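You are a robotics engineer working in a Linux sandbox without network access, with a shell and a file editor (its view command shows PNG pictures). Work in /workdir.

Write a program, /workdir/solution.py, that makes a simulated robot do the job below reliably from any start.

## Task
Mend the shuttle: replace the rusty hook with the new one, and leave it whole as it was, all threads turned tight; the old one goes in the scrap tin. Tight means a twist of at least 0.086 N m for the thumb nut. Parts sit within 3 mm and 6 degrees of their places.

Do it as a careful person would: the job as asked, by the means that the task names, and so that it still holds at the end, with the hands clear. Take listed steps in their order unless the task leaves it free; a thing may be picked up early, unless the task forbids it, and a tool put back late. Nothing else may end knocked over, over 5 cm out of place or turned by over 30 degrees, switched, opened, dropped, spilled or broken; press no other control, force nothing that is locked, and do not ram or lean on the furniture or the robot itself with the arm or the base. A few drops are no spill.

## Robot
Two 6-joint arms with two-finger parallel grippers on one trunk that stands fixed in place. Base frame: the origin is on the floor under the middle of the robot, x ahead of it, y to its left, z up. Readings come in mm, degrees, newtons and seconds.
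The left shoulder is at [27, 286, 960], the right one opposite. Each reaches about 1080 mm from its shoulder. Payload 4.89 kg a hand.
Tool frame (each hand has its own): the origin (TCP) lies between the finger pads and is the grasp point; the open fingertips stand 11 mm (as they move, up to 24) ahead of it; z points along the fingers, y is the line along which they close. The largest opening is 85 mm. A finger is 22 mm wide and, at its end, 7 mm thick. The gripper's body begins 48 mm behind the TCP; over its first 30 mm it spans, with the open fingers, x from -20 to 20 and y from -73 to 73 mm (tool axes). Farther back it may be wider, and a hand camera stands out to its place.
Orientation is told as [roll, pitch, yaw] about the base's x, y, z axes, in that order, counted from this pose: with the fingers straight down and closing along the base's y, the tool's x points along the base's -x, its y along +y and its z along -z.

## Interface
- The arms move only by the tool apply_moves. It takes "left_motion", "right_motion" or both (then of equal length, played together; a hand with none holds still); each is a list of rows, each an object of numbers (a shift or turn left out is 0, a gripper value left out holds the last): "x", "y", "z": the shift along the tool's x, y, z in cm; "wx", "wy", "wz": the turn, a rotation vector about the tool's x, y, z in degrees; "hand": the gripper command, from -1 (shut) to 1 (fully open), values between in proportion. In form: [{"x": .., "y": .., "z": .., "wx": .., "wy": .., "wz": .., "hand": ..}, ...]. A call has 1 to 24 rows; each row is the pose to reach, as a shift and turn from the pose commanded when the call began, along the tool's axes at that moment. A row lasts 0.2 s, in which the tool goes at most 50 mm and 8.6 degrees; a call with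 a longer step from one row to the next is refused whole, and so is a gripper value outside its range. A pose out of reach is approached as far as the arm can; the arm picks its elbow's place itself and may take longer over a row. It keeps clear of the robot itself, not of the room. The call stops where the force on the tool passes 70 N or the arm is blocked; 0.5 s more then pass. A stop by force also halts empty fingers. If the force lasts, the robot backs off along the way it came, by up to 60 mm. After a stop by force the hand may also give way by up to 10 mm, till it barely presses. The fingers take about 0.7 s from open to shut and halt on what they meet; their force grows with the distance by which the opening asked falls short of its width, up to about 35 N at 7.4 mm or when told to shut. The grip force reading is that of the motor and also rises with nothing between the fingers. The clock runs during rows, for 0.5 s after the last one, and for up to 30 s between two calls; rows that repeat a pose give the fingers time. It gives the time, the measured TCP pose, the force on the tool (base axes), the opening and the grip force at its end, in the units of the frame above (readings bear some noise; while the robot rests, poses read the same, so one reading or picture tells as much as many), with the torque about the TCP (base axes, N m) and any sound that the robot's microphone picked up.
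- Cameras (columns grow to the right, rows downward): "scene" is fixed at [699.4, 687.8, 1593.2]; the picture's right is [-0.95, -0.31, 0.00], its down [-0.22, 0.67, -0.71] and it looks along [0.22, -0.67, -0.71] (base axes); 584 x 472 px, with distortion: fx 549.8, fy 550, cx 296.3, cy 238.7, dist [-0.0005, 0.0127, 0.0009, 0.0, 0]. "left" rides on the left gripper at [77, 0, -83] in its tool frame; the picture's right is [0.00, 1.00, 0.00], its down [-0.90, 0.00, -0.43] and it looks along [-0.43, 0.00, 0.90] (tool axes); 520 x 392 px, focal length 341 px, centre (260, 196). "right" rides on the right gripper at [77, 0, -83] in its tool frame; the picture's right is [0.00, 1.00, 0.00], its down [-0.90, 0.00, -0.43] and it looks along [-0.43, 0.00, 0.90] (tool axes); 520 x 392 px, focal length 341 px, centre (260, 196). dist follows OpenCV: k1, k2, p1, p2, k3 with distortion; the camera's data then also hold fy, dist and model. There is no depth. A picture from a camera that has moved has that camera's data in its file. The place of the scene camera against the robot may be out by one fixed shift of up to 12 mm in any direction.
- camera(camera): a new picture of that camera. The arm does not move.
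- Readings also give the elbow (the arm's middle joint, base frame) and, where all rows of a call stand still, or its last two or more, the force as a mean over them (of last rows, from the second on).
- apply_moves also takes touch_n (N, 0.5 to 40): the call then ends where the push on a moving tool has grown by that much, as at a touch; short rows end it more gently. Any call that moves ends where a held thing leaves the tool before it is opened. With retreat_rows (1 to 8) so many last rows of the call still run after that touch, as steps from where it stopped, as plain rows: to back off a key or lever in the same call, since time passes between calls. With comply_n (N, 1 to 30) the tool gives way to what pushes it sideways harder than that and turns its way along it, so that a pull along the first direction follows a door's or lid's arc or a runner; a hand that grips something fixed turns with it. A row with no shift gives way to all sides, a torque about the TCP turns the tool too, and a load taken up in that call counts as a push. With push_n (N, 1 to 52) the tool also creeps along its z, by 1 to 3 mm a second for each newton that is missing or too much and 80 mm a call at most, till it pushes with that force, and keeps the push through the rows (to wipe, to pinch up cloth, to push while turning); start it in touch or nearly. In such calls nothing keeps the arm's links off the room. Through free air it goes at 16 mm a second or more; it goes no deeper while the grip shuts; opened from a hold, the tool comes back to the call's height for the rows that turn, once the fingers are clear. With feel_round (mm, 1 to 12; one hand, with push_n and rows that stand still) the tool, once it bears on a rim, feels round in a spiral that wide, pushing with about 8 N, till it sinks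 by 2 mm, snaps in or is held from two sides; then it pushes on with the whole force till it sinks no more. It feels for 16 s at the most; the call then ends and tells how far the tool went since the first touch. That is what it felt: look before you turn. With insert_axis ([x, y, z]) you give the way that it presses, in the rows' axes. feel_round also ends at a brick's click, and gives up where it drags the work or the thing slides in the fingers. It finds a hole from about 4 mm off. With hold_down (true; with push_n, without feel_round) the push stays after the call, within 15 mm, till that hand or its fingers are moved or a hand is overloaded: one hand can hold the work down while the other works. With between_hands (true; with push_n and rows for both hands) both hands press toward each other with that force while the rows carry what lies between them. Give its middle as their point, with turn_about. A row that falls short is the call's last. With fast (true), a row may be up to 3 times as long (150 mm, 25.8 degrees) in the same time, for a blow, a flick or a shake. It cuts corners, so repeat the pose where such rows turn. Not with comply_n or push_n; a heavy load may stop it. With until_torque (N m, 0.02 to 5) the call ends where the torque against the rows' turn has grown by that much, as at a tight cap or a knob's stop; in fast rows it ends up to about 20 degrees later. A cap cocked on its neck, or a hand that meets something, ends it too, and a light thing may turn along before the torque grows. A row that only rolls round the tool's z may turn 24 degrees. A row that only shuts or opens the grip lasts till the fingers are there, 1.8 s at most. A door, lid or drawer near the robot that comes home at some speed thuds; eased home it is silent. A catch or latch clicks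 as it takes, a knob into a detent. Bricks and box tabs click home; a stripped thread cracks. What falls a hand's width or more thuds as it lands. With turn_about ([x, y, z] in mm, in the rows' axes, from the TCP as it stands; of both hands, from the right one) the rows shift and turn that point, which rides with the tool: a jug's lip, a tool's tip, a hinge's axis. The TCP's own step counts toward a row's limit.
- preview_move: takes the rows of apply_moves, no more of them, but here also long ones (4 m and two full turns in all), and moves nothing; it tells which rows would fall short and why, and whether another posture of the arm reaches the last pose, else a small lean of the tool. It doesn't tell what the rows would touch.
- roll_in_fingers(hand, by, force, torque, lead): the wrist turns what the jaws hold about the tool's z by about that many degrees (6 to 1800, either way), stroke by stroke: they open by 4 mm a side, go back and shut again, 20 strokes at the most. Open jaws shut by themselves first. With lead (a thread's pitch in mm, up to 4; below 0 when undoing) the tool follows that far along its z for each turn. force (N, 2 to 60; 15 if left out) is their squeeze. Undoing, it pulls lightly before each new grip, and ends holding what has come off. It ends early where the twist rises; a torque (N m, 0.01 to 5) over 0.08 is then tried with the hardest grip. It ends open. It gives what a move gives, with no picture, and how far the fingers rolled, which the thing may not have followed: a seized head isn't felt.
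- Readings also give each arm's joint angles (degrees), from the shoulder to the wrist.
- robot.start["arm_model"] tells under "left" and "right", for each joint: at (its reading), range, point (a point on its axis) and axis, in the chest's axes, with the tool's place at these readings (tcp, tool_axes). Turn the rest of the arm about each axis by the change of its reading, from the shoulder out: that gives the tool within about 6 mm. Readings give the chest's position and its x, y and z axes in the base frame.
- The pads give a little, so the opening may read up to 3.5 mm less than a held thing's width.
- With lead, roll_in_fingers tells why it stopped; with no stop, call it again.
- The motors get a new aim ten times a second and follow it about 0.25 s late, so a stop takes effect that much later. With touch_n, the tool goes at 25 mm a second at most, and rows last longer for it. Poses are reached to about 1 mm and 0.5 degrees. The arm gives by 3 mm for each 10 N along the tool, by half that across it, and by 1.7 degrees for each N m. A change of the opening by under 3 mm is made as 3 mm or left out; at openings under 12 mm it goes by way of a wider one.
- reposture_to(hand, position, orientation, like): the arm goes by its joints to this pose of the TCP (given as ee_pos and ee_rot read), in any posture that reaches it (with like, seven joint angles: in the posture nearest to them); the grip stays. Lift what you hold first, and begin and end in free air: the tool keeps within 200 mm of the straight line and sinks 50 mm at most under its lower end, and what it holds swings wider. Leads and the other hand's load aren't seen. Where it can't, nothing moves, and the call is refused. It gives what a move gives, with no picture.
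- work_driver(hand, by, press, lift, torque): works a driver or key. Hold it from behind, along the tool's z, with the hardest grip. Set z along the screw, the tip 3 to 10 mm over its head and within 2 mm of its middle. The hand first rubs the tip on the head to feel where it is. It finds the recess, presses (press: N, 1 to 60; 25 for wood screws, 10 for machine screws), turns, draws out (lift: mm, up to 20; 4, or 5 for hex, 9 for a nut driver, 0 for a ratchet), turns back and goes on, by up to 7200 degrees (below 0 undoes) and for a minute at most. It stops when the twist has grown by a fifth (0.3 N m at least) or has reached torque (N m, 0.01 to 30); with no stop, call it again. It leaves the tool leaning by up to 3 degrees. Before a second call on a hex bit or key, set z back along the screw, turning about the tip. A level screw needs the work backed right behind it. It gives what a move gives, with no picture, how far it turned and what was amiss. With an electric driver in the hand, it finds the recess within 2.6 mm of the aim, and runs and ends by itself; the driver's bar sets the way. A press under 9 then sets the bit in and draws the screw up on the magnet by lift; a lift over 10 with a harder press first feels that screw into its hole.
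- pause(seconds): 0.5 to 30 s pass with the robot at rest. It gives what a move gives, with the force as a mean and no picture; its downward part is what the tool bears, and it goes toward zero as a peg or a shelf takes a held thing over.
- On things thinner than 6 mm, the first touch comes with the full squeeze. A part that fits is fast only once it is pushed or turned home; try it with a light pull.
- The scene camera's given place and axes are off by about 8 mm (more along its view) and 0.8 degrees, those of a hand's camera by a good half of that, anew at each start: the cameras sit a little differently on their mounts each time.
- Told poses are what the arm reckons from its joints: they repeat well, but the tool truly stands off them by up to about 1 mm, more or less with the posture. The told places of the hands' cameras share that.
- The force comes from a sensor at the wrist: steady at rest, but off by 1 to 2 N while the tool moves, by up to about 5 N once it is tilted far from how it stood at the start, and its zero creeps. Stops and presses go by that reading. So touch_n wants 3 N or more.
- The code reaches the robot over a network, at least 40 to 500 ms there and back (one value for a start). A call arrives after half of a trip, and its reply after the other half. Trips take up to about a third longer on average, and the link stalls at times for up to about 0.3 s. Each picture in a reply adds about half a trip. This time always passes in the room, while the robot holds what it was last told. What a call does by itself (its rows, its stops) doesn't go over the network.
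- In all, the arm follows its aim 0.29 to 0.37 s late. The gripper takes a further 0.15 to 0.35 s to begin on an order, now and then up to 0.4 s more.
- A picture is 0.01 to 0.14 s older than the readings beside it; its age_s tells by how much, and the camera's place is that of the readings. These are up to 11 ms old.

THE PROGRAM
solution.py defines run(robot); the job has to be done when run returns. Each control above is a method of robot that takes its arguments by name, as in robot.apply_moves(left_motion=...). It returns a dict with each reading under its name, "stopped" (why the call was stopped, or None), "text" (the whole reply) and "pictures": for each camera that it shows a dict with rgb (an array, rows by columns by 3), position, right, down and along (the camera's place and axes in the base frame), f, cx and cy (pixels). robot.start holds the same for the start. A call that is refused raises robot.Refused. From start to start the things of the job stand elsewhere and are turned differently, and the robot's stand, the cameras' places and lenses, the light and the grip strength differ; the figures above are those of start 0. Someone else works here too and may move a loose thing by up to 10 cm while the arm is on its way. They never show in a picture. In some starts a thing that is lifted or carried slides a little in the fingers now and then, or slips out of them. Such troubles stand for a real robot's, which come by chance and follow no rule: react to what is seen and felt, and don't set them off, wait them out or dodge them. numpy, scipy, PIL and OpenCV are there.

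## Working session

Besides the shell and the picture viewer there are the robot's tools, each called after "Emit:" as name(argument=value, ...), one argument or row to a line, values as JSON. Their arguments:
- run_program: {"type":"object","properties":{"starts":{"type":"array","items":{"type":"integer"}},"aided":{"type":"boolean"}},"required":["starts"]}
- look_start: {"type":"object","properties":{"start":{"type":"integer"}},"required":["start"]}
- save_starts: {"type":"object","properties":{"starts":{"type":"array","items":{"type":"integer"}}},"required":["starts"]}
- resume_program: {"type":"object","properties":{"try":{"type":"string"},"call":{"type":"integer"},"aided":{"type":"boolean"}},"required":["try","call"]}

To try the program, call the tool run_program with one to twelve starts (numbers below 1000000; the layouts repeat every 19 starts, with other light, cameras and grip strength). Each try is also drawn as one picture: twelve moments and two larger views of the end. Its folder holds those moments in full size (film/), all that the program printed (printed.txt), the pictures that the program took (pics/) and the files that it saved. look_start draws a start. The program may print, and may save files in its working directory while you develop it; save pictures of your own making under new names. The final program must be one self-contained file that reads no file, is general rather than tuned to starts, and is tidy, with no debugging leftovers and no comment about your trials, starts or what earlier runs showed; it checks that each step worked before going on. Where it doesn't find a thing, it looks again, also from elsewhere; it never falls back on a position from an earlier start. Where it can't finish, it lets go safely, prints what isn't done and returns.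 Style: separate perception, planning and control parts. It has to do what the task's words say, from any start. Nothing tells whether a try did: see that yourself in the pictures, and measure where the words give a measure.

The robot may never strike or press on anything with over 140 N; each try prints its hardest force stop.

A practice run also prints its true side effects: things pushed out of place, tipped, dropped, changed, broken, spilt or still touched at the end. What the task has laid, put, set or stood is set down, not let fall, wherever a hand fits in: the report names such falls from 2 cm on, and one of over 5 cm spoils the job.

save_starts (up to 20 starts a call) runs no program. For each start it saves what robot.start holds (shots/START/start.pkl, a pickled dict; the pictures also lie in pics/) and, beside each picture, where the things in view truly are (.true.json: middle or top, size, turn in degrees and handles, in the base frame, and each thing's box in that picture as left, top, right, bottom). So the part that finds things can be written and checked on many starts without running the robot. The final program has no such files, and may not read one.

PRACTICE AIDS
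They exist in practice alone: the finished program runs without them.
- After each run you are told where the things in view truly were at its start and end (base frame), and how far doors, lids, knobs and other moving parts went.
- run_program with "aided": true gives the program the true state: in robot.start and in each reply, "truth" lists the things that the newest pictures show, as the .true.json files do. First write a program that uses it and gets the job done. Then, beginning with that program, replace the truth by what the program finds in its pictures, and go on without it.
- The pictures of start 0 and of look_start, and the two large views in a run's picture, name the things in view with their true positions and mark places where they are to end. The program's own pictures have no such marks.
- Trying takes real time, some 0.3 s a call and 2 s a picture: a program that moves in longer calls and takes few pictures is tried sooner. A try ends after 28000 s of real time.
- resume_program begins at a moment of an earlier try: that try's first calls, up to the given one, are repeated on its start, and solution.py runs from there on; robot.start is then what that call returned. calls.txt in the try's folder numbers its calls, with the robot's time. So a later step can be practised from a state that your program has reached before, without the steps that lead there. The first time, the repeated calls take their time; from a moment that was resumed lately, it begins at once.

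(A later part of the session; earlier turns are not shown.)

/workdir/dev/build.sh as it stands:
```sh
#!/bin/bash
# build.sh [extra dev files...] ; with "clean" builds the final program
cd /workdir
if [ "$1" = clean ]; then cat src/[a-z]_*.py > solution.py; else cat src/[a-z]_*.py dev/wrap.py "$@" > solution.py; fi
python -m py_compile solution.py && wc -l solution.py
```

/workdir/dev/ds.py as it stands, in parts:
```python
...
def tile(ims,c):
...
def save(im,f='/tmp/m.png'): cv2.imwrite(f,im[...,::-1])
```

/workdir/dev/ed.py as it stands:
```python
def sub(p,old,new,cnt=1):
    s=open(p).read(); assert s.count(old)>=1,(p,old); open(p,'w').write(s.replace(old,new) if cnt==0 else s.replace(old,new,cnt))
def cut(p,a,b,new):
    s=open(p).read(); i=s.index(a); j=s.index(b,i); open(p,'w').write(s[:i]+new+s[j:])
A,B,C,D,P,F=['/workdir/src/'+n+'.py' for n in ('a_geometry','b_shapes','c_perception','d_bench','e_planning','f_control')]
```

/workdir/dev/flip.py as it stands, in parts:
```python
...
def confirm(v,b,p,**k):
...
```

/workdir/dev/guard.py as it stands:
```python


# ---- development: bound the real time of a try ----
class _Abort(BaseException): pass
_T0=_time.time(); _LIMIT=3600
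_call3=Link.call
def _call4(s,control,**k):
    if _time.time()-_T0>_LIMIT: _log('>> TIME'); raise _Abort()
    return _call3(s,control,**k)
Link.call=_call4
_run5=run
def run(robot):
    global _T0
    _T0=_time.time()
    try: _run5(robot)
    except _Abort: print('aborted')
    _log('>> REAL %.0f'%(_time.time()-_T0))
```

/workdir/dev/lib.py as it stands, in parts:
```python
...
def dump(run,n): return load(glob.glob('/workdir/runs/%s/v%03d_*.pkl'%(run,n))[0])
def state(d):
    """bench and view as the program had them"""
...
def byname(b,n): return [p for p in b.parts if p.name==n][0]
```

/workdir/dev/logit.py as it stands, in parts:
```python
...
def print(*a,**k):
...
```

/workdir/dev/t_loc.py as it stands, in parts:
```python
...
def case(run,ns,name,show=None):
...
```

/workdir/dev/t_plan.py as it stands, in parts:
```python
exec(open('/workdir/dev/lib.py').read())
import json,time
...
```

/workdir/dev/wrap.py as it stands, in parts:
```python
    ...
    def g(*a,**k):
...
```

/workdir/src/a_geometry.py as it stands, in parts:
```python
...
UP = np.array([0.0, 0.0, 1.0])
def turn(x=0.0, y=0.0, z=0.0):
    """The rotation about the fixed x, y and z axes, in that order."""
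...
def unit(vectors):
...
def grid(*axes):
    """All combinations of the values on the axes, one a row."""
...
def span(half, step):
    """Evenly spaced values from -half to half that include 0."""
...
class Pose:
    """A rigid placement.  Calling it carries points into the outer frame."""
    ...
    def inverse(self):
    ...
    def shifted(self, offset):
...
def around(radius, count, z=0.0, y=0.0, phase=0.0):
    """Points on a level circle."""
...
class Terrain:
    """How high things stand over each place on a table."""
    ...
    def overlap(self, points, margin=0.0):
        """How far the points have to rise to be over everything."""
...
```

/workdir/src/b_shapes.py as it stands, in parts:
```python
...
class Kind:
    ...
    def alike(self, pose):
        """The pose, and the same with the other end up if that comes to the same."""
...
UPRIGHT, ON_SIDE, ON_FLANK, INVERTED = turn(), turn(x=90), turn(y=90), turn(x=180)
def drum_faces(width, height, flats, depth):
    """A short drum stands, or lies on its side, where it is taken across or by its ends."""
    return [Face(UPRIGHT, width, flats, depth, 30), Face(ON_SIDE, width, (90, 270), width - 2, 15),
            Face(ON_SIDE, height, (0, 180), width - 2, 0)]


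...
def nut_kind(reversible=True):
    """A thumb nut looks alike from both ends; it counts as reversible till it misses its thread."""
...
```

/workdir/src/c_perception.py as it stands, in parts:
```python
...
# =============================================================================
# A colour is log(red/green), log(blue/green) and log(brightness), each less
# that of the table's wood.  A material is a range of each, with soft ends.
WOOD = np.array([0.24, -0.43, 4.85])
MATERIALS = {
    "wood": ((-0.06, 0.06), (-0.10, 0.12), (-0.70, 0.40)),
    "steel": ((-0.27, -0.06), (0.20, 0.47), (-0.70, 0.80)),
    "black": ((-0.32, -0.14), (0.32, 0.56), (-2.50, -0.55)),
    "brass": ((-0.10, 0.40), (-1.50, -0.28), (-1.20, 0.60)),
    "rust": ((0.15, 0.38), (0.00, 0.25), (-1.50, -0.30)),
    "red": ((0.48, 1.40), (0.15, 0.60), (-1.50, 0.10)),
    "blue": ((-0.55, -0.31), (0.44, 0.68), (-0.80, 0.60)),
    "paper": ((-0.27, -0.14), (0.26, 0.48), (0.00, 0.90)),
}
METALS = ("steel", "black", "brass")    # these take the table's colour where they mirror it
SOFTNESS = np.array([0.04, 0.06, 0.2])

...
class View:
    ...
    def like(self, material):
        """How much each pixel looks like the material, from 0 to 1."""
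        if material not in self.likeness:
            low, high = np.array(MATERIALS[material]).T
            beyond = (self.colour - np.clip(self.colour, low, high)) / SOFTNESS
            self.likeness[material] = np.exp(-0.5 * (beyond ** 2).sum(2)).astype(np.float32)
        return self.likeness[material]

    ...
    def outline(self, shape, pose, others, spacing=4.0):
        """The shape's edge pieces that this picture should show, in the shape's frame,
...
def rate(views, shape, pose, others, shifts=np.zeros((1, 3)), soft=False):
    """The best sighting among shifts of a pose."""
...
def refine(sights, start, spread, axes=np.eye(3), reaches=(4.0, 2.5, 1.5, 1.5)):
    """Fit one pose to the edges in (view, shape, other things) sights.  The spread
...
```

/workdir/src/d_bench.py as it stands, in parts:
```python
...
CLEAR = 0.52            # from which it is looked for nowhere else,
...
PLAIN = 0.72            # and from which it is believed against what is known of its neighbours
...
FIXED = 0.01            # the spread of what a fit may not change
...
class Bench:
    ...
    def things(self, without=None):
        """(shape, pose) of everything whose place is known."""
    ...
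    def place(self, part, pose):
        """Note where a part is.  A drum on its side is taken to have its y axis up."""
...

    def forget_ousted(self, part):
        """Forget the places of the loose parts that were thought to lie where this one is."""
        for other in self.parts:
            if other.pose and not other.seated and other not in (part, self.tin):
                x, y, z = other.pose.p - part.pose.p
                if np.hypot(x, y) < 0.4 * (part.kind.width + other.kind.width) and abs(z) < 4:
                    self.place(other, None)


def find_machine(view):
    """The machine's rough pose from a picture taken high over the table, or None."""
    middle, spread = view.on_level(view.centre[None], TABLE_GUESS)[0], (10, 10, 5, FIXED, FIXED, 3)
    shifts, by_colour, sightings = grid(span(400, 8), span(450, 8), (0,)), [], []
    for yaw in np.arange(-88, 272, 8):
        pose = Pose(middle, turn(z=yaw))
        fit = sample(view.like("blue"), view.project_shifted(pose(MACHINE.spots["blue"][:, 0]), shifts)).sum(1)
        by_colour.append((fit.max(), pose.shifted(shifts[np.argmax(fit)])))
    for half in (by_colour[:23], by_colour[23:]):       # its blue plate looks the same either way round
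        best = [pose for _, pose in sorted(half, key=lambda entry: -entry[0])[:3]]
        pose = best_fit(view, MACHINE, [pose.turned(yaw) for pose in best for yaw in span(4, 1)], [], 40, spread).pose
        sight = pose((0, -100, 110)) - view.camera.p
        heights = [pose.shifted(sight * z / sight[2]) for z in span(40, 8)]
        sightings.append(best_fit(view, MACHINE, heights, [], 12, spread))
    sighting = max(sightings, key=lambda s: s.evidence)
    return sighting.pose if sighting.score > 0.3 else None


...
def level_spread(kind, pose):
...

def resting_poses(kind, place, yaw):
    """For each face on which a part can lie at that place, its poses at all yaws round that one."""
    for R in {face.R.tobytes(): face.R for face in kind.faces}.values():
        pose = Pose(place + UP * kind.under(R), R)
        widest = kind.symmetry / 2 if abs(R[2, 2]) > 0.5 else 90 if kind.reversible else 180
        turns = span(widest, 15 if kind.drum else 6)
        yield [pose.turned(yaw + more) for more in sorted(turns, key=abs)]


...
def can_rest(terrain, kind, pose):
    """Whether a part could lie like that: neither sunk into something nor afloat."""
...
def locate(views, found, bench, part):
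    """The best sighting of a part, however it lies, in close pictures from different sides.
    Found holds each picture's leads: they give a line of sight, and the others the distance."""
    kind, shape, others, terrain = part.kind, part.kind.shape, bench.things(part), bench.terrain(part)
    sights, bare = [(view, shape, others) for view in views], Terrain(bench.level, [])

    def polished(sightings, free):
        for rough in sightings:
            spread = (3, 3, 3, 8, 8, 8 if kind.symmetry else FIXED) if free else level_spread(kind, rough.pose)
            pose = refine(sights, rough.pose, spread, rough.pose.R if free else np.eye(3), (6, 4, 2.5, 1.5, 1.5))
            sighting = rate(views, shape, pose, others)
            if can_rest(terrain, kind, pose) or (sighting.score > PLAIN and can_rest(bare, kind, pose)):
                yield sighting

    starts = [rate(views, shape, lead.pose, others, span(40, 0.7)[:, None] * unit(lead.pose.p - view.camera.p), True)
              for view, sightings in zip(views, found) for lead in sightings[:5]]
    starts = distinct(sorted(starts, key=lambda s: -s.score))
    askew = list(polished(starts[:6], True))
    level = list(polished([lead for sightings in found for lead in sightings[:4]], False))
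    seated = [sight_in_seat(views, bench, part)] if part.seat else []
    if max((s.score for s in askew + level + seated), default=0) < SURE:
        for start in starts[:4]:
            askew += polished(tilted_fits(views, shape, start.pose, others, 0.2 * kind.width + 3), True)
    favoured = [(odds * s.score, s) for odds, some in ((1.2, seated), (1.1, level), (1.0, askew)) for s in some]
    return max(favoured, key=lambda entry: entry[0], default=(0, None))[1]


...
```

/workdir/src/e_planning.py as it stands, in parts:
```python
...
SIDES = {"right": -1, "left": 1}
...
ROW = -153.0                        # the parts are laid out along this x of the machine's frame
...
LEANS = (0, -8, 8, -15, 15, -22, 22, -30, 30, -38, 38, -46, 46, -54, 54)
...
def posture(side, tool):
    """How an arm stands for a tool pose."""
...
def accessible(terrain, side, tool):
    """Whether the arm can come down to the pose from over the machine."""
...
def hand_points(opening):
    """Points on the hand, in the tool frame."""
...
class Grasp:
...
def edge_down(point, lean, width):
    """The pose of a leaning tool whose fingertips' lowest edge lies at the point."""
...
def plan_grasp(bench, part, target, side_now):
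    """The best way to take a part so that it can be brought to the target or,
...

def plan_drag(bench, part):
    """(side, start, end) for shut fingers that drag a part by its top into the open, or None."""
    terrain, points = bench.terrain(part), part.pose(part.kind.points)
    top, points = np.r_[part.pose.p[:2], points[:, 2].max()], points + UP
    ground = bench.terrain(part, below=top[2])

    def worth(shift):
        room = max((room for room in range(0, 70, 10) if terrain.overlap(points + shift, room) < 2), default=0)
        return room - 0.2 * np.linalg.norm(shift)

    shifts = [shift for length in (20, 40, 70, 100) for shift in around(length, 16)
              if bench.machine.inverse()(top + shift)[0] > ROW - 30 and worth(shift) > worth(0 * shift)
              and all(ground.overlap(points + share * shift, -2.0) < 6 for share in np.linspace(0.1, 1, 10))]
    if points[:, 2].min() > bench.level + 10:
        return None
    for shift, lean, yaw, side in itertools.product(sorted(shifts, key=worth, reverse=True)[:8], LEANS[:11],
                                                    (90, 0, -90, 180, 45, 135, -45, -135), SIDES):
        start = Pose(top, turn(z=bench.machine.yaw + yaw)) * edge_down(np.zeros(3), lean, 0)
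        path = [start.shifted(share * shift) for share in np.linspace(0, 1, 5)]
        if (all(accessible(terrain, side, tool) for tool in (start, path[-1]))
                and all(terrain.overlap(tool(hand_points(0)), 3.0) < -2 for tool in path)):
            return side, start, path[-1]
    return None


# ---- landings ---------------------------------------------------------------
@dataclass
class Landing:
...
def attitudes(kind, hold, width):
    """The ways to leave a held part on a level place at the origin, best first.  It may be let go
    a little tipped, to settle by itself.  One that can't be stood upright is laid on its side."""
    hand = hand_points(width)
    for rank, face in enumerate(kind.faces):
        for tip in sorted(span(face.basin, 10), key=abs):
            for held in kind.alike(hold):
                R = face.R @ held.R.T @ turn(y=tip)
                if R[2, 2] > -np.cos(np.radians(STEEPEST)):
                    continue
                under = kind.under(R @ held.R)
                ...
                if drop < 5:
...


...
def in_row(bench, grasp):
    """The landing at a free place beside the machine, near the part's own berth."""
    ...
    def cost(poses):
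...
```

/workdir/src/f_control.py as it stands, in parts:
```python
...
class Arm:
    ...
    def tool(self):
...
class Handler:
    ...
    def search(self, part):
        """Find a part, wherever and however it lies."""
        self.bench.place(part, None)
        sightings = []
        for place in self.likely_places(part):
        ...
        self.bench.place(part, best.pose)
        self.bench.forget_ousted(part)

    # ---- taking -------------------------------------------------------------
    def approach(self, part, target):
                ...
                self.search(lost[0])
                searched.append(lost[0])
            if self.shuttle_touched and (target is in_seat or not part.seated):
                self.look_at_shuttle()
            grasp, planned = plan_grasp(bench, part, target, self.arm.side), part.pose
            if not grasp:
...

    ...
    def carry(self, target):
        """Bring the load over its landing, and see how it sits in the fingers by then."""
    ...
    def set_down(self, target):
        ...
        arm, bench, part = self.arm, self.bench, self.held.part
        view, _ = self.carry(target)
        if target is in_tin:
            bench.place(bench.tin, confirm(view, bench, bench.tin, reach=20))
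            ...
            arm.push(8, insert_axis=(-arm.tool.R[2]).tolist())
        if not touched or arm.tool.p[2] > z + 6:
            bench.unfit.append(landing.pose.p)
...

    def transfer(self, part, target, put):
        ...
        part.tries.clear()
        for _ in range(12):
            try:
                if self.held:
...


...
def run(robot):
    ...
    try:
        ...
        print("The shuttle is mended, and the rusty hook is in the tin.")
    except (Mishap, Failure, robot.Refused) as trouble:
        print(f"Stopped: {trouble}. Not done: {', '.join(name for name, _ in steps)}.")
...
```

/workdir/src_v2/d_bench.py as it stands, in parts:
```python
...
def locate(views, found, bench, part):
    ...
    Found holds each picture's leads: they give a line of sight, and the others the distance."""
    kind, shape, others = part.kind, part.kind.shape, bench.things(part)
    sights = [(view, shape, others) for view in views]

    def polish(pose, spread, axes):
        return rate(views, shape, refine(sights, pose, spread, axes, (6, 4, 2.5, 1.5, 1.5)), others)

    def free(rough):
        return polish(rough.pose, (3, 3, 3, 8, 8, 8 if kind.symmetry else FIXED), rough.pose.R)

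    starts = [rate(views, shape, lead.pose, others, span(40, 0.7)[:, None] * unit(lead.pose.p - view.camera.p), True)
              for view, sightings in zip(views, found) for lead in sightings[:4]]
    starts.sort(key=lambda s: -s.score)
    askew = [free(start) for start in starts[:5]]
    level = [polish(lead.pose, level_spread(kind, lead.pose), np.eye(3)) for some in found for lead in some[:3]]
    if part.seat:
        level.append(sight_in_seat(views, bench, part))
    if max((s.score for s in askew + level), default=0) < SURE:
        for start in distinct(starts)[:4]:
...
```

```bash
cd /workdir; cat > /tmp/a.py <<'E'
exec(open('/workdir/dev/lib.py').read())
ims=[]
for run,n,name,m in (('028_start148',15,'cover',13),('028_start149',58,'bobbin',56)):
    d=dump(run,n); b,v=state(d); part=byname(b,name); bench=b
    print(run,[(p.name,b.machine.inverse()(p.pose.p).round(),round(p.pose.yaw)) for p in b.parts if p.pose and not p.seated],[b.machine.inverse()(np.c_[t.outline,t.outline[:,0]*0]).mean(0) for t in b.tall])
    terrain, points = bench.terrain(part), part.pose(part.kind.points)
    top, points = np.r_[part.pose.p[:2], points[:, 2].max()], points + UP
    ground = bench.terrain(part, below=top[2])
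    def worth(shift):
        room = max((room for room in range(0, 70, 10) if terrain.overlap(points + shift, room) < 2), default=0)
        return room - 0.2 * np.linalg.norm(shift)
    shifts = [shift for length in (20, 40, 70, 100) for shift in around(length, 16)
              if bench.machine.inverse()(top + shift)[0] > ROW - 30 
              and all(ground.overlap(points + share * shift, -2.0) < 6 for share in np.linspace(0.1, 1, 10))]
    print(worth(np.zeros(3)),[(s[:2].round(),round(worth(s))) for s in shifts])
    for lean,yaw,side in itertools.product(LEANS,(90, 0, -90, 180, 45, 135, -45, -135,-22,-68),SIDES):
        start = Pose(top, turn(z=bench.machine.yaw + yaw)) * edge_down(np.zeros(3), lean, 0)
        if accessible(terrain,side,start): print('  ',lean,yaw,side,terrain.overlap(start(hand_points(0)), 3.0).round(1))
    ims.append(dump(run,m)['rgb'])
save(tile(ims,2))
E
python /tmp/a.py
```

```text
028_start148 [('cover', array([121., 114.,  23.]), 175), ('new hook', array([ 51., 114.,   7.]), 0), ('scrap tin', array([-49., 162.,  11.]), 5)] [array([ 276.57,  408.27, -739.74]), array([ 286.09,  742.32, -739.76])]
0.0 []
   -30 45 right 33.6
   30 -135 right 83.0
   -38 45 right 46.5
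   38 -135 right 37.5
028_start149 [('cover', array([-157., -209.,   51.]), -134), ('bobbin case', array([-152.,  170.,    8.]), 170), ('bobbin', array([95., 62.,  9.]), -144), ('new hook', array([ 38., 241.,   7.]), 0), ('scrap tin', array([-22., 131.,  11.]), 75)] [array([ 358.42,  722.29, -740.16]), array([ 347.33,  306.31, -740.17])]
0.0 [(array([20.,  0.]), -4), (array([18.,  8.]), -4), (array([14., 14.]), 6), (array([ 8., 18.]), 6), (array([ 0., 20.]), 16), (array([-8., 18.]), 6), (array([-14.,  14.]), 6), (array([-18.,   8.]), 6), (array([-20.,   0.]), -4), (array([-18.,  -8.]), -4), (array([40.,  0.]), -8), (array([37., 15.]), 2), (array([28., 28.]), 12), (array([15., 37.]), 22), (array([ 0., 40.]), 32), (array([-15.,  37.]), 22), (array([-28.,  28.]), 12), (array([-37.,  15.]), 2), (array([-40.,   0.]), 2), (array([-37., -15.]), 2), (array([70.,  0.]), -14), (array([65., 27.]), 6), (array([49., 49.]), 26), (array([27., 65.]), 46), (array([ 0., 70.]), 26), (array([-27.,  65.]), 6), (array([-49.,  49.]), -14), (array([-65.,  27.]), -14), (array([-70.,   0.]), -14), (array([-65., -27.]), -14), (array([100.,   0.]), -20), (array([92., 38.]), 10), (array([71., 71.]), 30), (array([38., 92.]), 40), (array([  0., 100.]), 20), (array([-38.,  92.]), -20), (array([-71.,  71.]), -20), (array([-92.,  38.]), -20), (array([-100.,    0.]), -20), (array([-92., -38.]), -20)]
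   -22 0 right 77.7
   -22 45 right 77.7
   -22 -22 right 89.0
   22 -135 right 77.7
   -30 0 right 78.6
   -30 0 left 78.6
   -30 45 right 82.5
   -30 -45 left 86.3
   -30 -22 right 88.5
   -30 -22 left 88.5
   -30 -68 left 86.3
   30 135 left 86.3
   30 -135 right 82.5
   -38 0 right 79.6
   -38 0 left 79.6
   -38 45 right 83.2
   -38 -45 left 85.3
   -38 -22 right 85.3
   -38 -22 left 85.3
   -38 -68 left 85.3
   38 135 left 85.3
   38 -135 right 83.2
   -46 90 right 81.0
   -46 0 left 81.0
   -46 -45 left 84.3
   -46 -22 left 84.3
   -46 -68 left 84.3
   46 -90 right 81.0
   46 135 left 84.3
   -54 0 left 84.8
   -54 -45 left 83.6
   -54 -22 left 83.6
   -54 -68 left 80.0
   54 135 left 83.6
```

View /tmp/m.png

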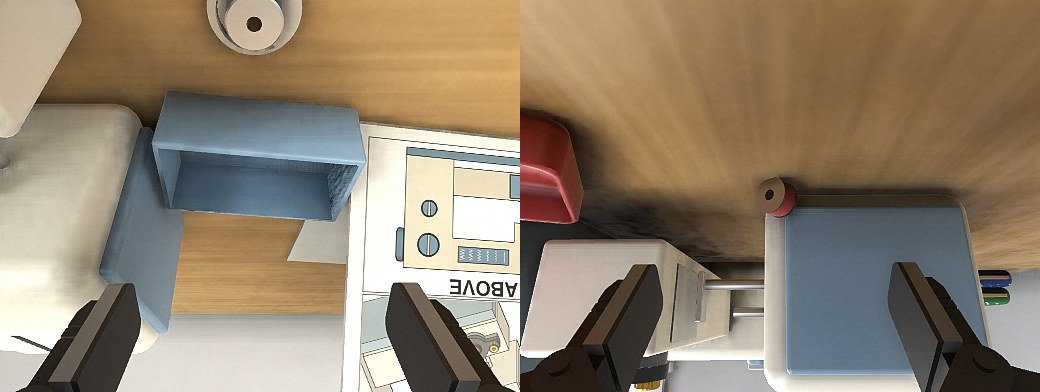

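```bash
cd /workdir; cp -r src src_v4; cat > /tmp/e.py <<'E'
exec(open('/workdir/dev/ed.py').read())
# glare
cut(C,'# A colour is log(red','METALS =','''# A colour is log(red/green), log(blue/green) and log(brightness), each less
# that of the table's wood.  A look is a range of each, with soft ends.
WOOD = np.array([0.24, -0.43, 4.85])
MATERIALS = {
    "wood": [((-0.06, 0.06), (-0.10, 0.12), (-0.70, 0.40))],
    "steel": [((-0.27, -0.06), (0.20, 0.47), (-0.70, 0.80))],
    "black": [((-0.32, -0.14), (0.32, 0.56), (-2.50, -0.35))],
    "brass": [((-0.10, 0.40), (-1.50, -0.28), (-1.20, 0.60)),
              ((-0.30, -0.10), (-0.60, 0.15), (0.35, 1.20))],       # where it mirrors a lamp
    "rust": [((0.15, 0.38), (0.00, 0.25), (-1.50, -0.30))],
    "red": [((0.48, 1.40), (0.15, 0.60), (-1.50, 0.10))],
    "blue": [((-0.55, -0.31), (0.44, 0.68), (-0.80, 0.60))],
    "paper": [((-0.27, -0.14), (0.26, 0.48), (0.00, 0.90))],
}
''')
sub(C,'(-2.50, -0.35))]','(-2.50, -0.55))]')
sub(C,'''            low, high = np.array(MATERIALS[material]).T
            beyond = (self.colour - np.clip(self.colour, low, high)) / SOFTNESS
            self.likeness[material] = np.exp(-0.5 * (beyond ** 2).sum(2)).astype(np.float32)
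''','''            beyond = np.array([self.colour - np.clip(self.colour, *np.array(look).T) for look in MATERIALS[material]])
            self.likeness[material] = np.exp(-0.5 * ((beyond / SOFTNESS) ** 2).sum(3).min(0)).astype(np.float32)
''')
# rivals, overhang
cut(D,'    def forget_ousted','def find_machine','''    def lose(self, part):
        """Forget where a part is and, if it is a thumb nut, which end is up."""
        self.place(part, None)
        if part in self.nuts:
            part.kind = nut_kind()

    def rivals(self, part, pose):
        """The other loose parts that are thought to lie where this one would."""
        loose = [other for other in self.parts if other.pose and not other.seated and other not in (part, self.tin)]
        return [other for other in loose if abs(other.pose.p[2] - pose.p[2]) < 6
                and np.hypot(*(other.pose.p - pose.p)[:2]) < 0.4 * (part.kind.width + other.kind.width)]


''')
cut(D,'    kind, shape, others, terrain = part.kind, part.kind.shape, bench.things(part), bench.terrain(part)','    starts = [rate(views','''    kind, shape, others = part.kind, part.kind.shape, bench.things(part)
    sights = [(view, shape, others) for view in views]
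    grounds = bench.terrain(part), bench.terrain(part, below=bench.level + 20)

    def possible(sighting):
        if any(can_rest(ground, kind, sighting.pose) for ground in grounds):
            return True
        return (sighting.score > PLAIN and can_rest(Terrain(bench.level, []), kind, sighting.pose)
                and not any(still_there(views, bench, rival) for rival in bench.rivals(part, sighting.pose)))

    def polished(sightings, free):
        for rough in sightings:
            spread = (3, 3, 3, 8, 8, 8 if kind.symmetry else FIXED) if free else level_spread(kind, rough.pose)
            pose = refine(sights, rough.pose, spread, rough.pose.R if free else np.eye(3), (6, 4, 2.5, 1.5, 1.5))
            yield from filter(possible, [rate(views, shape, pose, others)])

''')
sub(D,'''def resting_poses(''','''def still_there(views, bench, part):
    shifts = grid(span(3, 0.5), span(3, 0.5), (0,))
    return rate(views, part.kind.shape, part.pose, bench.things(part), shifts).score > CLEAR


def resting_poses(''')
sub(F,'''        self.bench.place(part, None)
        sightings = []''','''        self.bench.lose(part)
        sightings = []''')
sub(F,'''        self.bench.forget_ousted(part)
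''','''        for rival in self.bench.rivals(part, best.pose):
            self.bench.lose(rival)
''')
sub(F,'''                searched.append(lost[0])
''','''                searched.append(lost[0])
            if not part.pose:
                continue
''')
# drums laid on their side
sub(B,'width - 2, 15),','width - 2, 20),')
sub(P,'''    hand = hand_points(width)
    for rank, face in enumerate(kind.faces):
        for tip in sorted(span(face.basin, 10), key=abs):
            for held in kind.alike(hold):
''','''    hand, closing = hand_points(width), hold.R[1]
    rolled = [hold * Pose(R=turn(z=np.degrees(np.arctan2(closing[1], closing[0])) + half)) for half in (0, 180)]
    for rank, face in enumerate(kind.faces):
        rolls = kind.drum and face.R is ON_SIDE and abs(closing[2]) < 0.5
        for tip in sorted(span(face.basin, 10), key=abs):
            for held in rolled if rolls else kind.alike(hold):
''')
# a load that has slid far
sub(F,'''        view, _ = self.carry(target)
''','''        view, seen = self.carry(target)
''')
sub(F,'''        if not touched or arm.tool.p[2] > z + 6:''','''        if not touched or (seen and arm.tool.p[2] > z + 6):''')
sub(F,'for _ in range(12):\n            try:','for _ in range(20):\n            try:')
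sub(F,'''    except (Mishap, Failure, robot.Refused) as trouble:''','''    except Exception as trouble:''')
E
python /tmp/e.py && dev/build.sh clean && cat > /tmp/a.py <<'E'
exec(open('/workdir/dev/lib.py').read())
for run,n in (('028_start145',96),('028_start145',109),('028_start145',113),('028_start145',116),('028_start156',139),('028_start156',140)):
    d=dump(run,n); b,v=state(d); p=byname(b,'outer thumb nut'); p.kind=nut_kind(False)
    h=Pose(*d['state']['hold']); g=Grasp(p,d['side'],v.tool,h,16.8,29.8)
    print(run,n,h.p,np.round(Rotation.from_matrix(h.R).as_euler('xyz',degrees=True),1))
    for a in attitudes(p.kind,h,16.8): print('    att',a.cost.round(1),np.round(posture('right',a.tool).angles),a.tool.p,round(a.pose.tilt))
    l=in_row(b,g); print('   ->',l.cost,l.tool.p,np.round(posture('right',l.tool).angles))
for n in (108,118,128):
    d=dump('028_start156',n); b,v=state(d); p=byname(b,'outer thumb nut'); r=confirm(v,b,p); print(r and r.p)
for n in (107,):
    d=dump('028_start156',n); b,v=state(d); p=byname(b,'outer thumb nut'); p.kind=nut_kind(False); g=plan_grasp(b,p,in_seat,'right'); print(np.round(posture('right',g.tool).angles), in_row(b,g).cost)
E
python /tmp/a.py; cat dev/t_some.py dev/t_loc.py
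```

```text
1907 solution.py
028_start145 96 [-8.44  0.   19.42] [-51.8 -18.   76.3]
    att 114.1 [  0. -26. -90.] [ 0.  16.1 26.7] 90
    att 110.0 [  0. -16. -90.] [ 0.   13.46 26.85] 90
    att 300.0 [  0.  54. 248.] [-4.11 -9.93 24.24] 180
   -> 114.142090184964 [591.77 -44.91 766.34] [  0. -26.  90.]
028_start145 109 [-8.48  0.   19.38] [-51.8 -18.   76.3]
    att 114.3 [ -0. -26. -90.] [ 0.   16.12 26.7 ] 90
    att 110.0 [ -0. -16. -90.] [ 0.  13.5 26.8] 90
    att 300.0 [  0.  54. 248.] [-4.09 -9.88 24.25] 180
   -> 114.28623148973699 [591.77 -44.93 766.34] [ -0. -26.  90.]
028_start145 113 [-9.28  0.03 19.38] [-51.8 -18.   76.3]
    att 115.3 [  0. -26. -90.] [-0.03 16.83 26.7 ] 90
    att 110.0 [  0. -16. -90.] [-0.03 14.26 26.58] 90
    att 300.0 [  0.  54. 248.] [-3.94 -9.44 24.9 ] 180
   -> 115.3399232560242 [591.79 -45.65 766.34] [  0. -26.  90.]
028_start145 116 [-8.98  0.   19.11] [-51.8 -18.   76.3]
    att 115.7 [ -0. -26. -90.] [ 0.   16.45 26.7 ] 90
    att 110.0 [ -0. -16. -90.] [ 0.  13.9 26.4] 90
    att 300.0 [ -0.  54. 248.] [-3.9  -9.41 24.5 ] 180
   -> 115.6796008687555 [591.77 -45.26 766.34] [ -0. -26.  90.]
028_start156 139 [-7.97 -0.   19.28] [-51.8  18.  103.7]
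    att 113.9 [ -0. -26. -90.] [ 0.   15.61 26.7 ] 90
    att 110.0 [ -0. -16. -90.] [ 0.   12.97 26.85] 90
    att 300.0 [ -0.  54. -67.] [  4.18 -10.09  23.78] 180
   -> 113.87894678716906 [ 692.49 -114.93  766.3 ] [ -0. -26.  90.]
028_start156 140 [-8.15  0.13 19.16] [-51.8  18.  103.7]
    att 114.4 [ -0. -26. -90.] [-0.13 15.73 26.7 ] 90
    att 110.0 [ -0. -16. -90.] [-0.13 13.12 26.68] 90
    att 300.0 [ -0.  54. -68.] [ 3.98 -9.95 23.86] 180
   -> 114.44506211690035 [ 692.62 -115.04  766.3 ] [ -0. -26.  90.]
[ 692.36 -108.95  745.6 ]
[ 692.61 -111.38  745.1 ]
[ 691.89 -107.47  745.1 ]
[ -0. -15.  67.] 110.0
exec(open('/workdir/dev/t_loc.py').read().split("if __name__")[0])
L=[('025_start130',(20,21),'bobbin'),('025_start137',(85,86),'new hook'),('025_start133',(57,58),'new hook'),('025_start135',(55,56),'rusty hook'),('025_start137',(75,76),'rusty hook'),
('025_start135',(141,142),'bobbin case'),('025_start137',(304,305),'bobbin case'),('025_start134',(17,18),'bobbin case'),('025_start134',(89,90),'bobbin case'),('025_start136',(53,54),'bobbin case'),('025_start136',(17,18),'bobbin case'),('025_start138',(138,139),'bobbin case'),('025_start138',(131,132),'bobbin case'),
('025_start140',(511,512),'outer thumb nut'),('025_start140',(565,566),'bobbin'),('025_start135',(119,120),'race ring'),('025_start131',(90,91),'bobbin case'),('025_start137',(17,18),'bobbin case')]
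for run,ns,name in L[int(sys.argv[1])::2]: case(run,ns,name)
exec(open('/workdir/dev/lib.py').read())
import time
def ps(p): return 'None' if p is None else '%s y%.0f t%.0f'%(np.round(p.p,1),p.yaw,p.tilt)
def tr(ds,part):
    c=[t for d in ds for t in d['truth'] if (part.name.split()[-1] in t['name'] if 'hook' not in part.name else t['name']==part.name) and ('case' in t['name'])==('case' in part.name) and 'centre' in t]
    return c
def case(run,ns,name,show=None):
    ds=[dump(run,n) for n in ns]; b,_=state(ds[0]); vs=[state(d)[1] for d in ds]; p=byname(b,name); p.last=p.last or p.pose; p.pose=None; p.seated=False
    c=[t for t in tr(ds,p) if not any(o.pose and 'nut' in o.name and 'nut' in name and np.linalg.norm(o.pose.p-t['centre'])<8 for o in b.parts)]
    t0=time.process_time(); f=[leads(v,b,p) for v in vs]; t1=time.process_time(); r=locate(vs,f,b,p); t2=time.process_time()
    t=c[0] if c else None
    print(run,ns,name,'true',t and (b.machine.inverse()(t['centre']).round(),t['tilt']),'got',r and ('err %s t%.0f sc %.2f e%.2f c%.2f sh%.2f'%(t and (r.pose.p-t['centre']).round(1),r.pose.tilt,r.score,r.edges,r.colour,r.shown)),'%.0f+%.0fs'%(t1-t0,t2-t1),flush=True)
    if show is not None and r:
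        for d,v in zip(ds,vs): show.append(overlay(d,v,[(p.kind.shape,r.pose)],3,around_px(v,t['centre'] if t else r.pose.p,70)))
    return b,p,r,vs
if __name__=='__main__':
    ims=[]
    for run,ns,name in (('020_start2',(19,20),'bobbin case'),('020_start2',(39,40),'outer thumb nut'),('020_start2',(66,67),'race ring'),('020_start2',(66,67,68),'race ring')): case(run,ns,name,ims)
    save(tile(ims,4))
```

```bash
cd /workdir; python - <<'E'
s=open('dev/t_some.py').read()
s=s.replace("('025_start137',(17,18),'bobbin case')]","('025_start137',(17,18),'bobbin case'),\n('028_start146',(18,19),'bobbin case'),('028_start146',(44,45),'bobbin case'),('028_start151',(38,39),'bobbin'),('028_start145',(85,86),'outer thumb nut')]")
open('dev/t_some.py','w').write(s)
E
export OMP_NUM_THREADS=1; (python dev/t_some.py 0 > /tmp/s0 2>&1 & python dev/t_some.py 1 > /tmp/s1 2>&1; wait); cat /tmp/s0 /tmp/s1
```

```text
025_start130 (20, 21) bobbin true (array([  3., 115.,   9.]), 0) got err [-0.3  0.3  0.2] t0 sc 0.83 e0.87 c0.94 sh1.00 4+1s
025_start133 (57, 58) new hook true (array([20., 69.,  8.]), 180) got err [-0.1 -0.4 -0.3] t180 sc 0.84 e0.84 c1.00 sh0.94 1+1s
025_start137 (75, 76) rusty hook true (array([  1.,  21., 126.]), 5) got err [-1.1  0.2  0.8] t5 sc 0.74 e0.75 c0.98 sh1.00 1+1s
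025_start137 (304, 305) bobbin case true (array([-57.,  98.,   8.]), 180) got err [-1.3 -0.4 -0.2] t180 sc 0.78 e0.78 c0.99 sh0.97 5+1s
025_start134 (89, 90) bobbin case true (array([-152.,  157.,    9.]), 180) got err [-0.3 -0.1 -1.4] t180 sc 0.77 e0.78 c0.98 sh1.00 4+1s
025_start136 (17, 18) bobbin case true (array([-38.,  19.,  97.]), 166) got err [-0.9 -0.1  0.4] t170 sc 0.72 e0.72 c1.00 sh1.00 11+1s
025_start138 (131, 132) bobbin case true (array([ -3.,  19., 118.]), 88) got err [ 0.4  0.7 -0. ] t93 sc 0.62 e0.62 c1.00 sh0.84 6+5s
025_start140 (565, 566) bobbin true (array([  1.,  40., 126.]), 0) got err [ 0.2 -0.2 -0.5] t0 sc 0.72 e0.74 c0.95 sh1.00 2+1s
025_start131 (90, 91) bobbin case true (array([  3., 138.,   8.]), 0) got err [-0.2 -1.  -0.8] t0 sc 0.66 e0.66 c1.00 sh1.00 13+1s
028_start146 (18, 19) bobbin case true (array([-1., 64.,  8.]), 180) got err [-0.2 -0.1 -0.9] t180 sc 0.65 e0.65 c1.00 sh0.77 9+1s
028_start151 (38, 39) bobbin true None got err None t43 sc 0.31 e0.36 c0.83 sh0.99 1+4s
025_start137 (85, 86) new hook true (array([-154.,  129.,    7.]), 0) got err [-1.1  0.4  1. ] t1 sc 0.82 e0.82 c1.00 sh0.85 1+1s
025_start135 (55, 56) rusty hook true (array([  0.,  21., 127.]), 6) got err [ 0.4 -0.4 -0.9] t4 sc 0.70 e0.71 c0.98 sh1.00 1+1s
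025_start135 (141, 142) bobbin case true (array([  1., 189.,   9.]), 180) got err [ 0.3 -1.1 -1.4] t180 sc 0.61 e0.61 c1.00 sh1.00 5+4s
025_start134 (17, 18) bobbin case true (array([  6., 146.,   9.]), 180) got err [ 0.6 -0.3 -1.4] t180 sc 0.76 e0.78 c0.97 sh1.00 13+1s
025_start136 (53, 54) bobbin case true (array([-38.,  19.,  97.]), 166) got err [-0.9  0.2 -0.3] t166 sc 0.75 e0.78 c0.93 sh1.00 8+5s
025_start138 (138, 139) bobbin case true (array([ -3.,  19., 118.]), 88) got err [ 0.3 -0.3  1.1] t89 sc 0.63 e0.63 c1.00 sh0.84 6+4s
025_start140 (511, 512) outer thumb nut true (array([ 4., 92.,  7.]), 0) got err [-0.4  1.3 -1.5] t0 sc 0.77 e0.77 c1.00 sh1.00 2+1s
025_start135 (119, 120) race ring true (array([-88.,   1.,  25.]), 120) got err [-0.1 -0.6 -2.8] t59 sc 0.59 e0.74 c0.70 sh1.00 9+8s
025_start137 (17, 18) bobbin case true (array([  1., 115.,   8.]), 0) got err [-0.6  0.1 -0.1] t0 sc 0.76 e0.76 c1.00 sh1.00 14+1s
028_start146 (44, 45) bobbin case true (array([-1., 64.,  8.]), 180) got err [ 0.4 -0.2 -0.9] t180 sc 0.65 e0.66 c0.99 sh0.77 10+1s
028_start145 (85, 86) outer thumb nut true (array([-140.,   50.,    8.]), 90) got err [-0.8 -0.8  0.7] t90 sc 0.68 e0.68 c1.00 sh1.00 1+1s
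```

```bash
cd /workdir; export OMP_NUM_THREADS=1; cat > /tmp/a.py <<'E'
exec(open('/workdir/dev/t_loc.py').read().split("if __name__")[0])
b,p,r,vs=case('028_start146',(18,19),'bobbin case'); b.place(p,r.pose)
print(plan_grasp(b,p,in_row,'right'))
dr=plan_drag(b,p); print(dr and (dr[0],b.machine.inverse()(dr[1].p),np.round(posture(dr[0],dr[1]).angles),dr[2].p-dr[1].p))
E
python /tmp/a.py; cat dev/t_plan.py; (time python dev/t_plan.py 0 1) 2>&1 | tail -40
```

```text
028_start146 (18, 19) bobbin case true (array([-1., 64.,  8.]), 180) got err [-0.2 -0.1 -0.9] t180 sc 0.65 e0.65 c1.00 sh0.77 7+1s
None
None
exec(open('/workdir/dev/lib.py').read())
import json,time
def layout(n):
    T=json.load(open('/workdir/shots/%d/pics/000_scene.true.json'%n))['things']
    for c in ('left','right'):
        T+= [t for t in json.load(open('/workdir/shots/%d/pics/000_%s.true.json'%(n,c)))['things'] if t['name'] not in [u['name'] for u in T]]
    c=[t for t in T if 'cover' in t['name']]; b=bench_from(dict(truth=[t for t in T if 'cover' not in t['name']]),np.array(c[0]['centre'])-[0,0,110] if c else None)
    for p in (*b.keepers,b.old_hook): b.place(p,b.machine*p.seat)
    b.worker=min(SIDES,key=lambda s:posture(s,stance(b.machine((0,0,162)),b.machine.yaw+90)).stretch+60*SIDES[s])
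    return b
def transfer(b,p,l,st,quiet=False):
    for k in range(4):
        t=time.process_time(); g=plan_grasp(b,p,l,st['side']); t1=time.process_time()-t
        if not g:
            if not quiet: print('   NO GRASP',p.name)
            return None
        if g.side!=st['side']: st['at']=REST[g.side]
        side=st['side']=g.side
        t=time.process_time(); r0=plan_travel(b,side,st["at"],g.tool.shifted(UP*35)) or plan_travel(b,side,REST[side],g.tool.shifted(UP*35)); t2=time.process_time()-t
        t=time.process_time(); b.place(p,None); ll=g.target
        L=ll(b,g); r=plan_carry(b,g,g.tool,L.tool); t3=time.process_time()-t
        b.place(p,L.pose if ll is not in_seat else b.machine*p.seat); st['at']=L.tool.shifted(UP*35)
        if not quiet: print('  %-16s %-5s %s rpy %s w%.0f -> %s %s rpy %s c%.0f | z %s, z %s | %.1f %.1f %.1f'%(p.name,side,(g.tool.p-b.machine.p).round(),posture(side,g.tool).angles.round(),g.width,ll.__name__[3:],(L.tool.p-b.machine.p).round(),posture(side,L.tool).angles.round(),L.cost,r0 and [round(q.p[2]-740) for q in r0[::2]],' '.join('%.0f>(%.0f,%.0f)'%(q.p[2]-740,*(q.p-b.machine.p)[:2]) for q in r[1::2]),t1,t2,t3))
        if ll is l: return k+1
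    if not quiet: print('   NO END',p.name)
if __name__=='__main__':
  for n in map(int,sys.argv[1:]):
    b=layout(n); print('layout',n,b.machine.p,b.worker,'hook',b.new_hook.pose and b.new_hook.pose.p,'tin',b.tin.pose and b.tin.pose.p)
    st=dict(side='right',at=REST['right'])
    for p,l in [(p,in_row) for p in b.keepers]+[(b.old_hook,in_tin)]+[(p,in_seat) for p in (b.new_hook,*reversed(b.keepers))]: transfer(b,p,l,st)
layout 0 [845. -50. 740.] right hook [948.  235.  747.5] tin [802.  89. 751.]
  cover            right [  0.   0. 119.] rpy [ 0. -0. 90.] w58 -> row [-153. -210.   29.] rpy [ 0. -0. 90.] c0 | z [174], z 177>(-153,0) 57>(-153,-210) | 1.1 0.2 0.8
  bobbin case      right [  0.   0. 136.] rpy [ 0. -0. 75.] w24 -> row [-153.  170.   27.] rpy [ 0. -0. 75.] c0 | z [169], z 158>(0,128) 60>(-153,170) | 0.5 0.1 0.2
  bobbin           right [  0.   0. 134.] rpy [ 0. -0. 68.] w19 -> row [-153.  120.   25.] rpy [ 0. -0. 90.] c0 | z [169], z 155>(0,128) 58>(-153,120) | 0.7 0.1 0.4
  inner thumb nut  right [  0. -38. 132.] rpy [ 0. -0. 68.] w17 -> row [-153.   80.   24.] rpy [ 0. -0. 90.] c0 | z [169], z 155>(0,128) 57>(-153,128) 52>(-153,80) | 0.7 0.1 0.6
  outer thumb nut  right [  0.  38. 132.] rpy [ 0. -0. 68.] w17 -> row [-153.   40.   24.] rpy [ 0. -0. 90.] c0 | z [169], z 151>(0,128) 57>(-153,128) 52>(-153,40) | 0.9 0.1 0.7
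  race ring        right [  0.   0. 121.] rpy [ 0. -0. 79.] w49 -> row [-153.  -90.   22.] rpy [ 0. -0. 79.] c0 | z [169], z 154>(0,128) 57>(-153,128) 50>(-153,-90) | 0.8 0.1 0.5
  rusty hook       right [  0.   0. 124.] rpy [ 0. -0. 90.] w23 -> tin [-52. 135.  34.] rpy [ 0. -0. 90.] c0 | z [169], z 160>(0,128) 64>(-52,135) | 0.5 0.1 0.3
  new hook         left  [101. 283.  31.] rpy [ 0. -8. 53.] w23 -> row [-188.  -13.   31.] rpy [ 0. -8. 90.] c0 | z [170], z 63>(-153,128) 59>(-153,128) 59>(-188,-13) | 2.0 0.1 1.7
  new hook         right [-188.  -10.   30.] rpy [ 0. -0. 90.] w23 -> seat [  0.   0. 124.] rpy [ 0. -0. 72.] c0 | z [169], z 58>(-153,128) 64>(0,128) 160>(0,0) | 0.7 0.1 0.6
  race ring        right [-153.  -90.   22.] rpy [ 0. -0. 79.] w49 -> seat [  0.   0. 121.] rpy [ 0. -0. 79.] c0 | z [169], z 50>(-153,128) 57>(0,128) 154>(0,0) | 0.6 0.1 0.4
  outer thumb nut  right [-153.   40.   24.] rpy [ 0. -0. 90.] w17 -> seat [  0.  38. 137.] rpy [ 0. -0. 68.] c0 | z [169], z 52>(-153,128) 57>(0,128) 151>(0,38) | 0.5 0.1 0.4
  inner thumb nut  right [-153.   80.   24.] rpy [ 0. -0. 90.] w17 -> seat [  0. -38. 137.] rpy [ 0. -0. 68.] c0 | z [169], z 52>(-153,128) 57>(0,128) 155>(0,-38) | 0.6 0.1 0.4
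  bobbin           right [-153.  120.   25.] rpy [ 0. -0. 90.] w19 -> seat [  0.   0. 134.] rpy [ 0. -0. 68.] c0 | z [169], z 58>(0,128) 155>(0,0) | 0.4 0.1 0.3
  bobbin case      right [-153.  170.   27.] rpy [ 0. -0. 75.] w24 -> seat [  0.   0. 138.] rpy [ 0. -0. 75.] c0 | z [169], z 60>(0,128) 158>(0,0) | 0.5 0.2 0.3
  cover            right [-153. -210.   29.] rpy [ 0. -0. 90.] w58 -> seat [  0.   0. 120.] rpy [ 0. -0. 90.] c0 | z [169], z 57>(-153,128) 80>(0,128) 180>(0,0) | 0.8 0.1 0.6
layout 1 [695. -50. 740.] right hook [730.   64.  747.5] tin [646. 283. 751.]
  cover            right [  0.   0. 119.] rpy [ 0. -0. 90.] w58 -> row [-153. -210.   29.] rpy [ 0. -0. 90.] c0 | z [174], z 177>(0,128) 68>(-153,128) 57>(-153,-210) | 0.7 0.2 0.7
  bobbin case      right [  0.   0. 136.] rpy [ 0. -0. 75.] w24 -> row [-153.  170.   27.] rpy [ 0. -0. 75.] c0 | z [169], z 158>(0,128) 55>(-153,170) | 0.5 0.1 0.2
  bobbin           right [  0.   0. 134.] rpy [ 0. -0. 68.] w19 -> row [-153.  120.   25.] rpy [ 0. -0. 90.] c0 | z [169], z 155>(0,128) 53>(-153,120) | 0.5 0.1 0.4
  inner thumb nut  right [  0. -38. 132.] rpy [ 0. -0. 68.] w17 -> row [-153.   80.   24.] rpy [ 0. -0. 90.] c0 | z [169], z 154>(0,128) 52>(-153,128) 52>(-153,80) | 0.7 0.1 0.5
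  outer thumb nut  right [  0.  38. 132.] rpy [ 0. -0. 68.] w17 -> row [-153.   40.   24.] rpy [ 0. -0. 90.] c0 | z [169], z 151>(0,128) 52>(-153,128) 52>(-153,40) | 0.9 0.1 0.6
  race ring        right [  0.   0. 121.] rpy [ 0. -0. 79.] w49 -> row [-153.  -90.   22.] rpy [ 0. -0. 79.] c0 | z [169], z 152>(0,128) 50>(-153,128) 50>(-153,-90) | 0.5 0.1 0.4
  rusty hook       right [  0.   0. 124.] rpy [ 0. -0. 90.] w23 -> tin [-49. 329.  37.] rpy [  0. -10.  90.] c5 | z [169], z 160>(0,128) 64>(-49,329) | 0.9 0.1 0.4
  new hook         right [ 35. 114.  30.] rpy [  0.  -0. -67.] w23 -> seat [  0.   0. 124.] rpy [ 0. -0. 81.] c0 | z [170], z 160>(0,0) | 1.1 0.1 0.1
  race ring        right [-153.  -90.   22.] rpy [ 0. -0. 79.] w49 -> seat [  0.   0. 121.] rpy [ 0. -0. 79.] c0 | z [169], z 50>(-153,128) 50>(0,128) 152>(0,0) | 0.5 0.1 0.4
  outer thumb nut  right [-153.   40.   24.] rpy [ 0. -0. 90.] w17 -> seat [  0.  38. 137.] rpy [ 0. -0. 68.] c0 | z [169], z 52>(-153,128) 52>(0,128) 151>(0,38) | 0.4 0.1 0.3
  inner thumb nut  right [-153.   80.   24.] rpy [ 0. -0. 90.] w17 -> seat [  0. -38. 137.] rpy [ 0. -0. 68.] c0 | z [169], z 52>(-153,128) 52>(0,128) 154>(0,-38) | 0.4 0.1 0.4
  bobbin           right [-153.  120.   25.] rpy [ 0. -0. 90.] w19 -> seat [  0.   0. 134.] rpy [ 0. -0. 68.] c0 | z [169], z 53>(0,128) 155>(0,0) | 0.4 0.1 0.2
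  bobbin case      right [-153.  170.   27.] rpy [ 0. -0. 75.] w24 -> seat [  0.   0. 138.] rpy [ 0. -0. 75.] c0 | z [169], z 55>(0,128) 158>(0,0) | 0.4 0.2 0.2
  cover            right [-153. -210.   29.] rpy [ 0. -0. 90.] w58 -> seat [  0.   0. 120.] rpy [ 0. -0. 90.] c0 | z [169], z 57>(-153,128) 65>(0,128) 177>(0,0) | 0.6 0.1 0.5

real	0m37.274s
user	0m36.550s
sys	0m0.416s
```

```bash
cd /workdir; export OMP_NUM_THREADS=1; cat > /tmp/e.py <<'E'
exec(open('/workdir/dev/ed.py').read())
cut(P,'def plan_drag','# ---- landings','''def plan_drag(bench, part):
    """(side, start, end) for shut fingers that drag a part by its top into the open, or None."""
    terrain, points = bench.terrain(part), part.pose(part.kind.points)
    if points[:, 2].min() > bench.level + 10:
        return None
    top, points = np.r_[part.pose.p[:2], points[:, 2].max()], points + UP
    ground = bench.terrain(part, below=top[2])

    def worth(shift):
        room = max((room for room in range(0, 70, 10) if terrain.overlap(points + shift, room) < 2), default=0)
        return room - 0.2 * np.linalg.norm(shift)

    shifts = [shift for length in (20, 40, 70, 100) for shift in around(length, 16)
              if bench.machine.inverse()(top + shift)[0] > ROW - 30 and worth(shift) > worth(0 * shift)
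              and all(ground.overlap(points + share * shift, -2.0) < 6 for share in np.linspace(0.1, 1, 10))]
    for ahead, shift, lean, yaw, side in itertools.product(
            (0, 0.35 * part.kind.width), sorted(shifts, key=worth, reverse=True)[:8], LEANS,
            (90, 0, -90, 180, 45, 135, -45, -135), SIDES):
        start = Pose(top + ahead * unit(shift), turn(z=bench.machine.yaw + yaw)) * edge_down(np.zeros(3), lean, 0)
        path = [start.shifted(share * shift) for share in np.linspace(0, 1, 5)]
        if (all(accessible(terrain, side, tool) for tool in (start, path[-1]))
                and all(terrain.overlap(tool(hand_points(0)), 2.5) < -2 for tool in path)):
            return side, start, path[-1]
    return None


''')
E
python /tmp/e.py; cat > /tmp/a.py <<'E'
exec(open('/workdir/dev/t_loc.py').read().split("if __name__")[0])
def rep(b,p):
    t=time.process_time(); g=plan_grasp(b,p,in_row,'right'); dr=plan_drag(b,p); print(bool(g),dr and (dr[0],b.machine.inverse()(dr[1].p),np.round(posture(dr[0],dr[1]).angles),dr[2].p-dr[1].p),time.process_time()-t)
b,p,r,vs=case('028_start146',(18,19),'bobbin case'); b.place(p,r.pose); rep(b,p)
print([(q.name,b.machine.inverse()(q.pose.p).round()) for q in b.parts if q.pose and not q.seated])
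b,v=state(dump('028_start149',58)); rep(b,byname(b,'bobbin'))
E
python /tmp/a.py
```

```text
028_start146 (18, 19) bobbin case true (array([-1., 64.,  8.]), 180) got err [-0.2 -0.1 -0.9] t180 sc 0.65 e0.65 c1.00 sh0.77 10+1s
False ('left', array([-0.89, 84.77, 37.83]), array([ 0., 54., 90.]), array([  0., 100.,   0.])) 9.728087137
[('cover', array([-153., -210.,   20.])), ('bobbin case', array([-1., 64.,  7.])), ('new hook', array([ 67., 107.,   8.])), ('scrap tin', array([ 79., 347.,  11.]))]
False ('left', array([95.38, 81.45, 42.16]), array([  0., -54., -90.]), array([ 0., 40.,  0.])) 1.9402108399999989
```

```bash
cd /workdir; dev/build.sh dev/inject.py dev/flip.py dev/guard.py
```

```text
2075 solution.py
```

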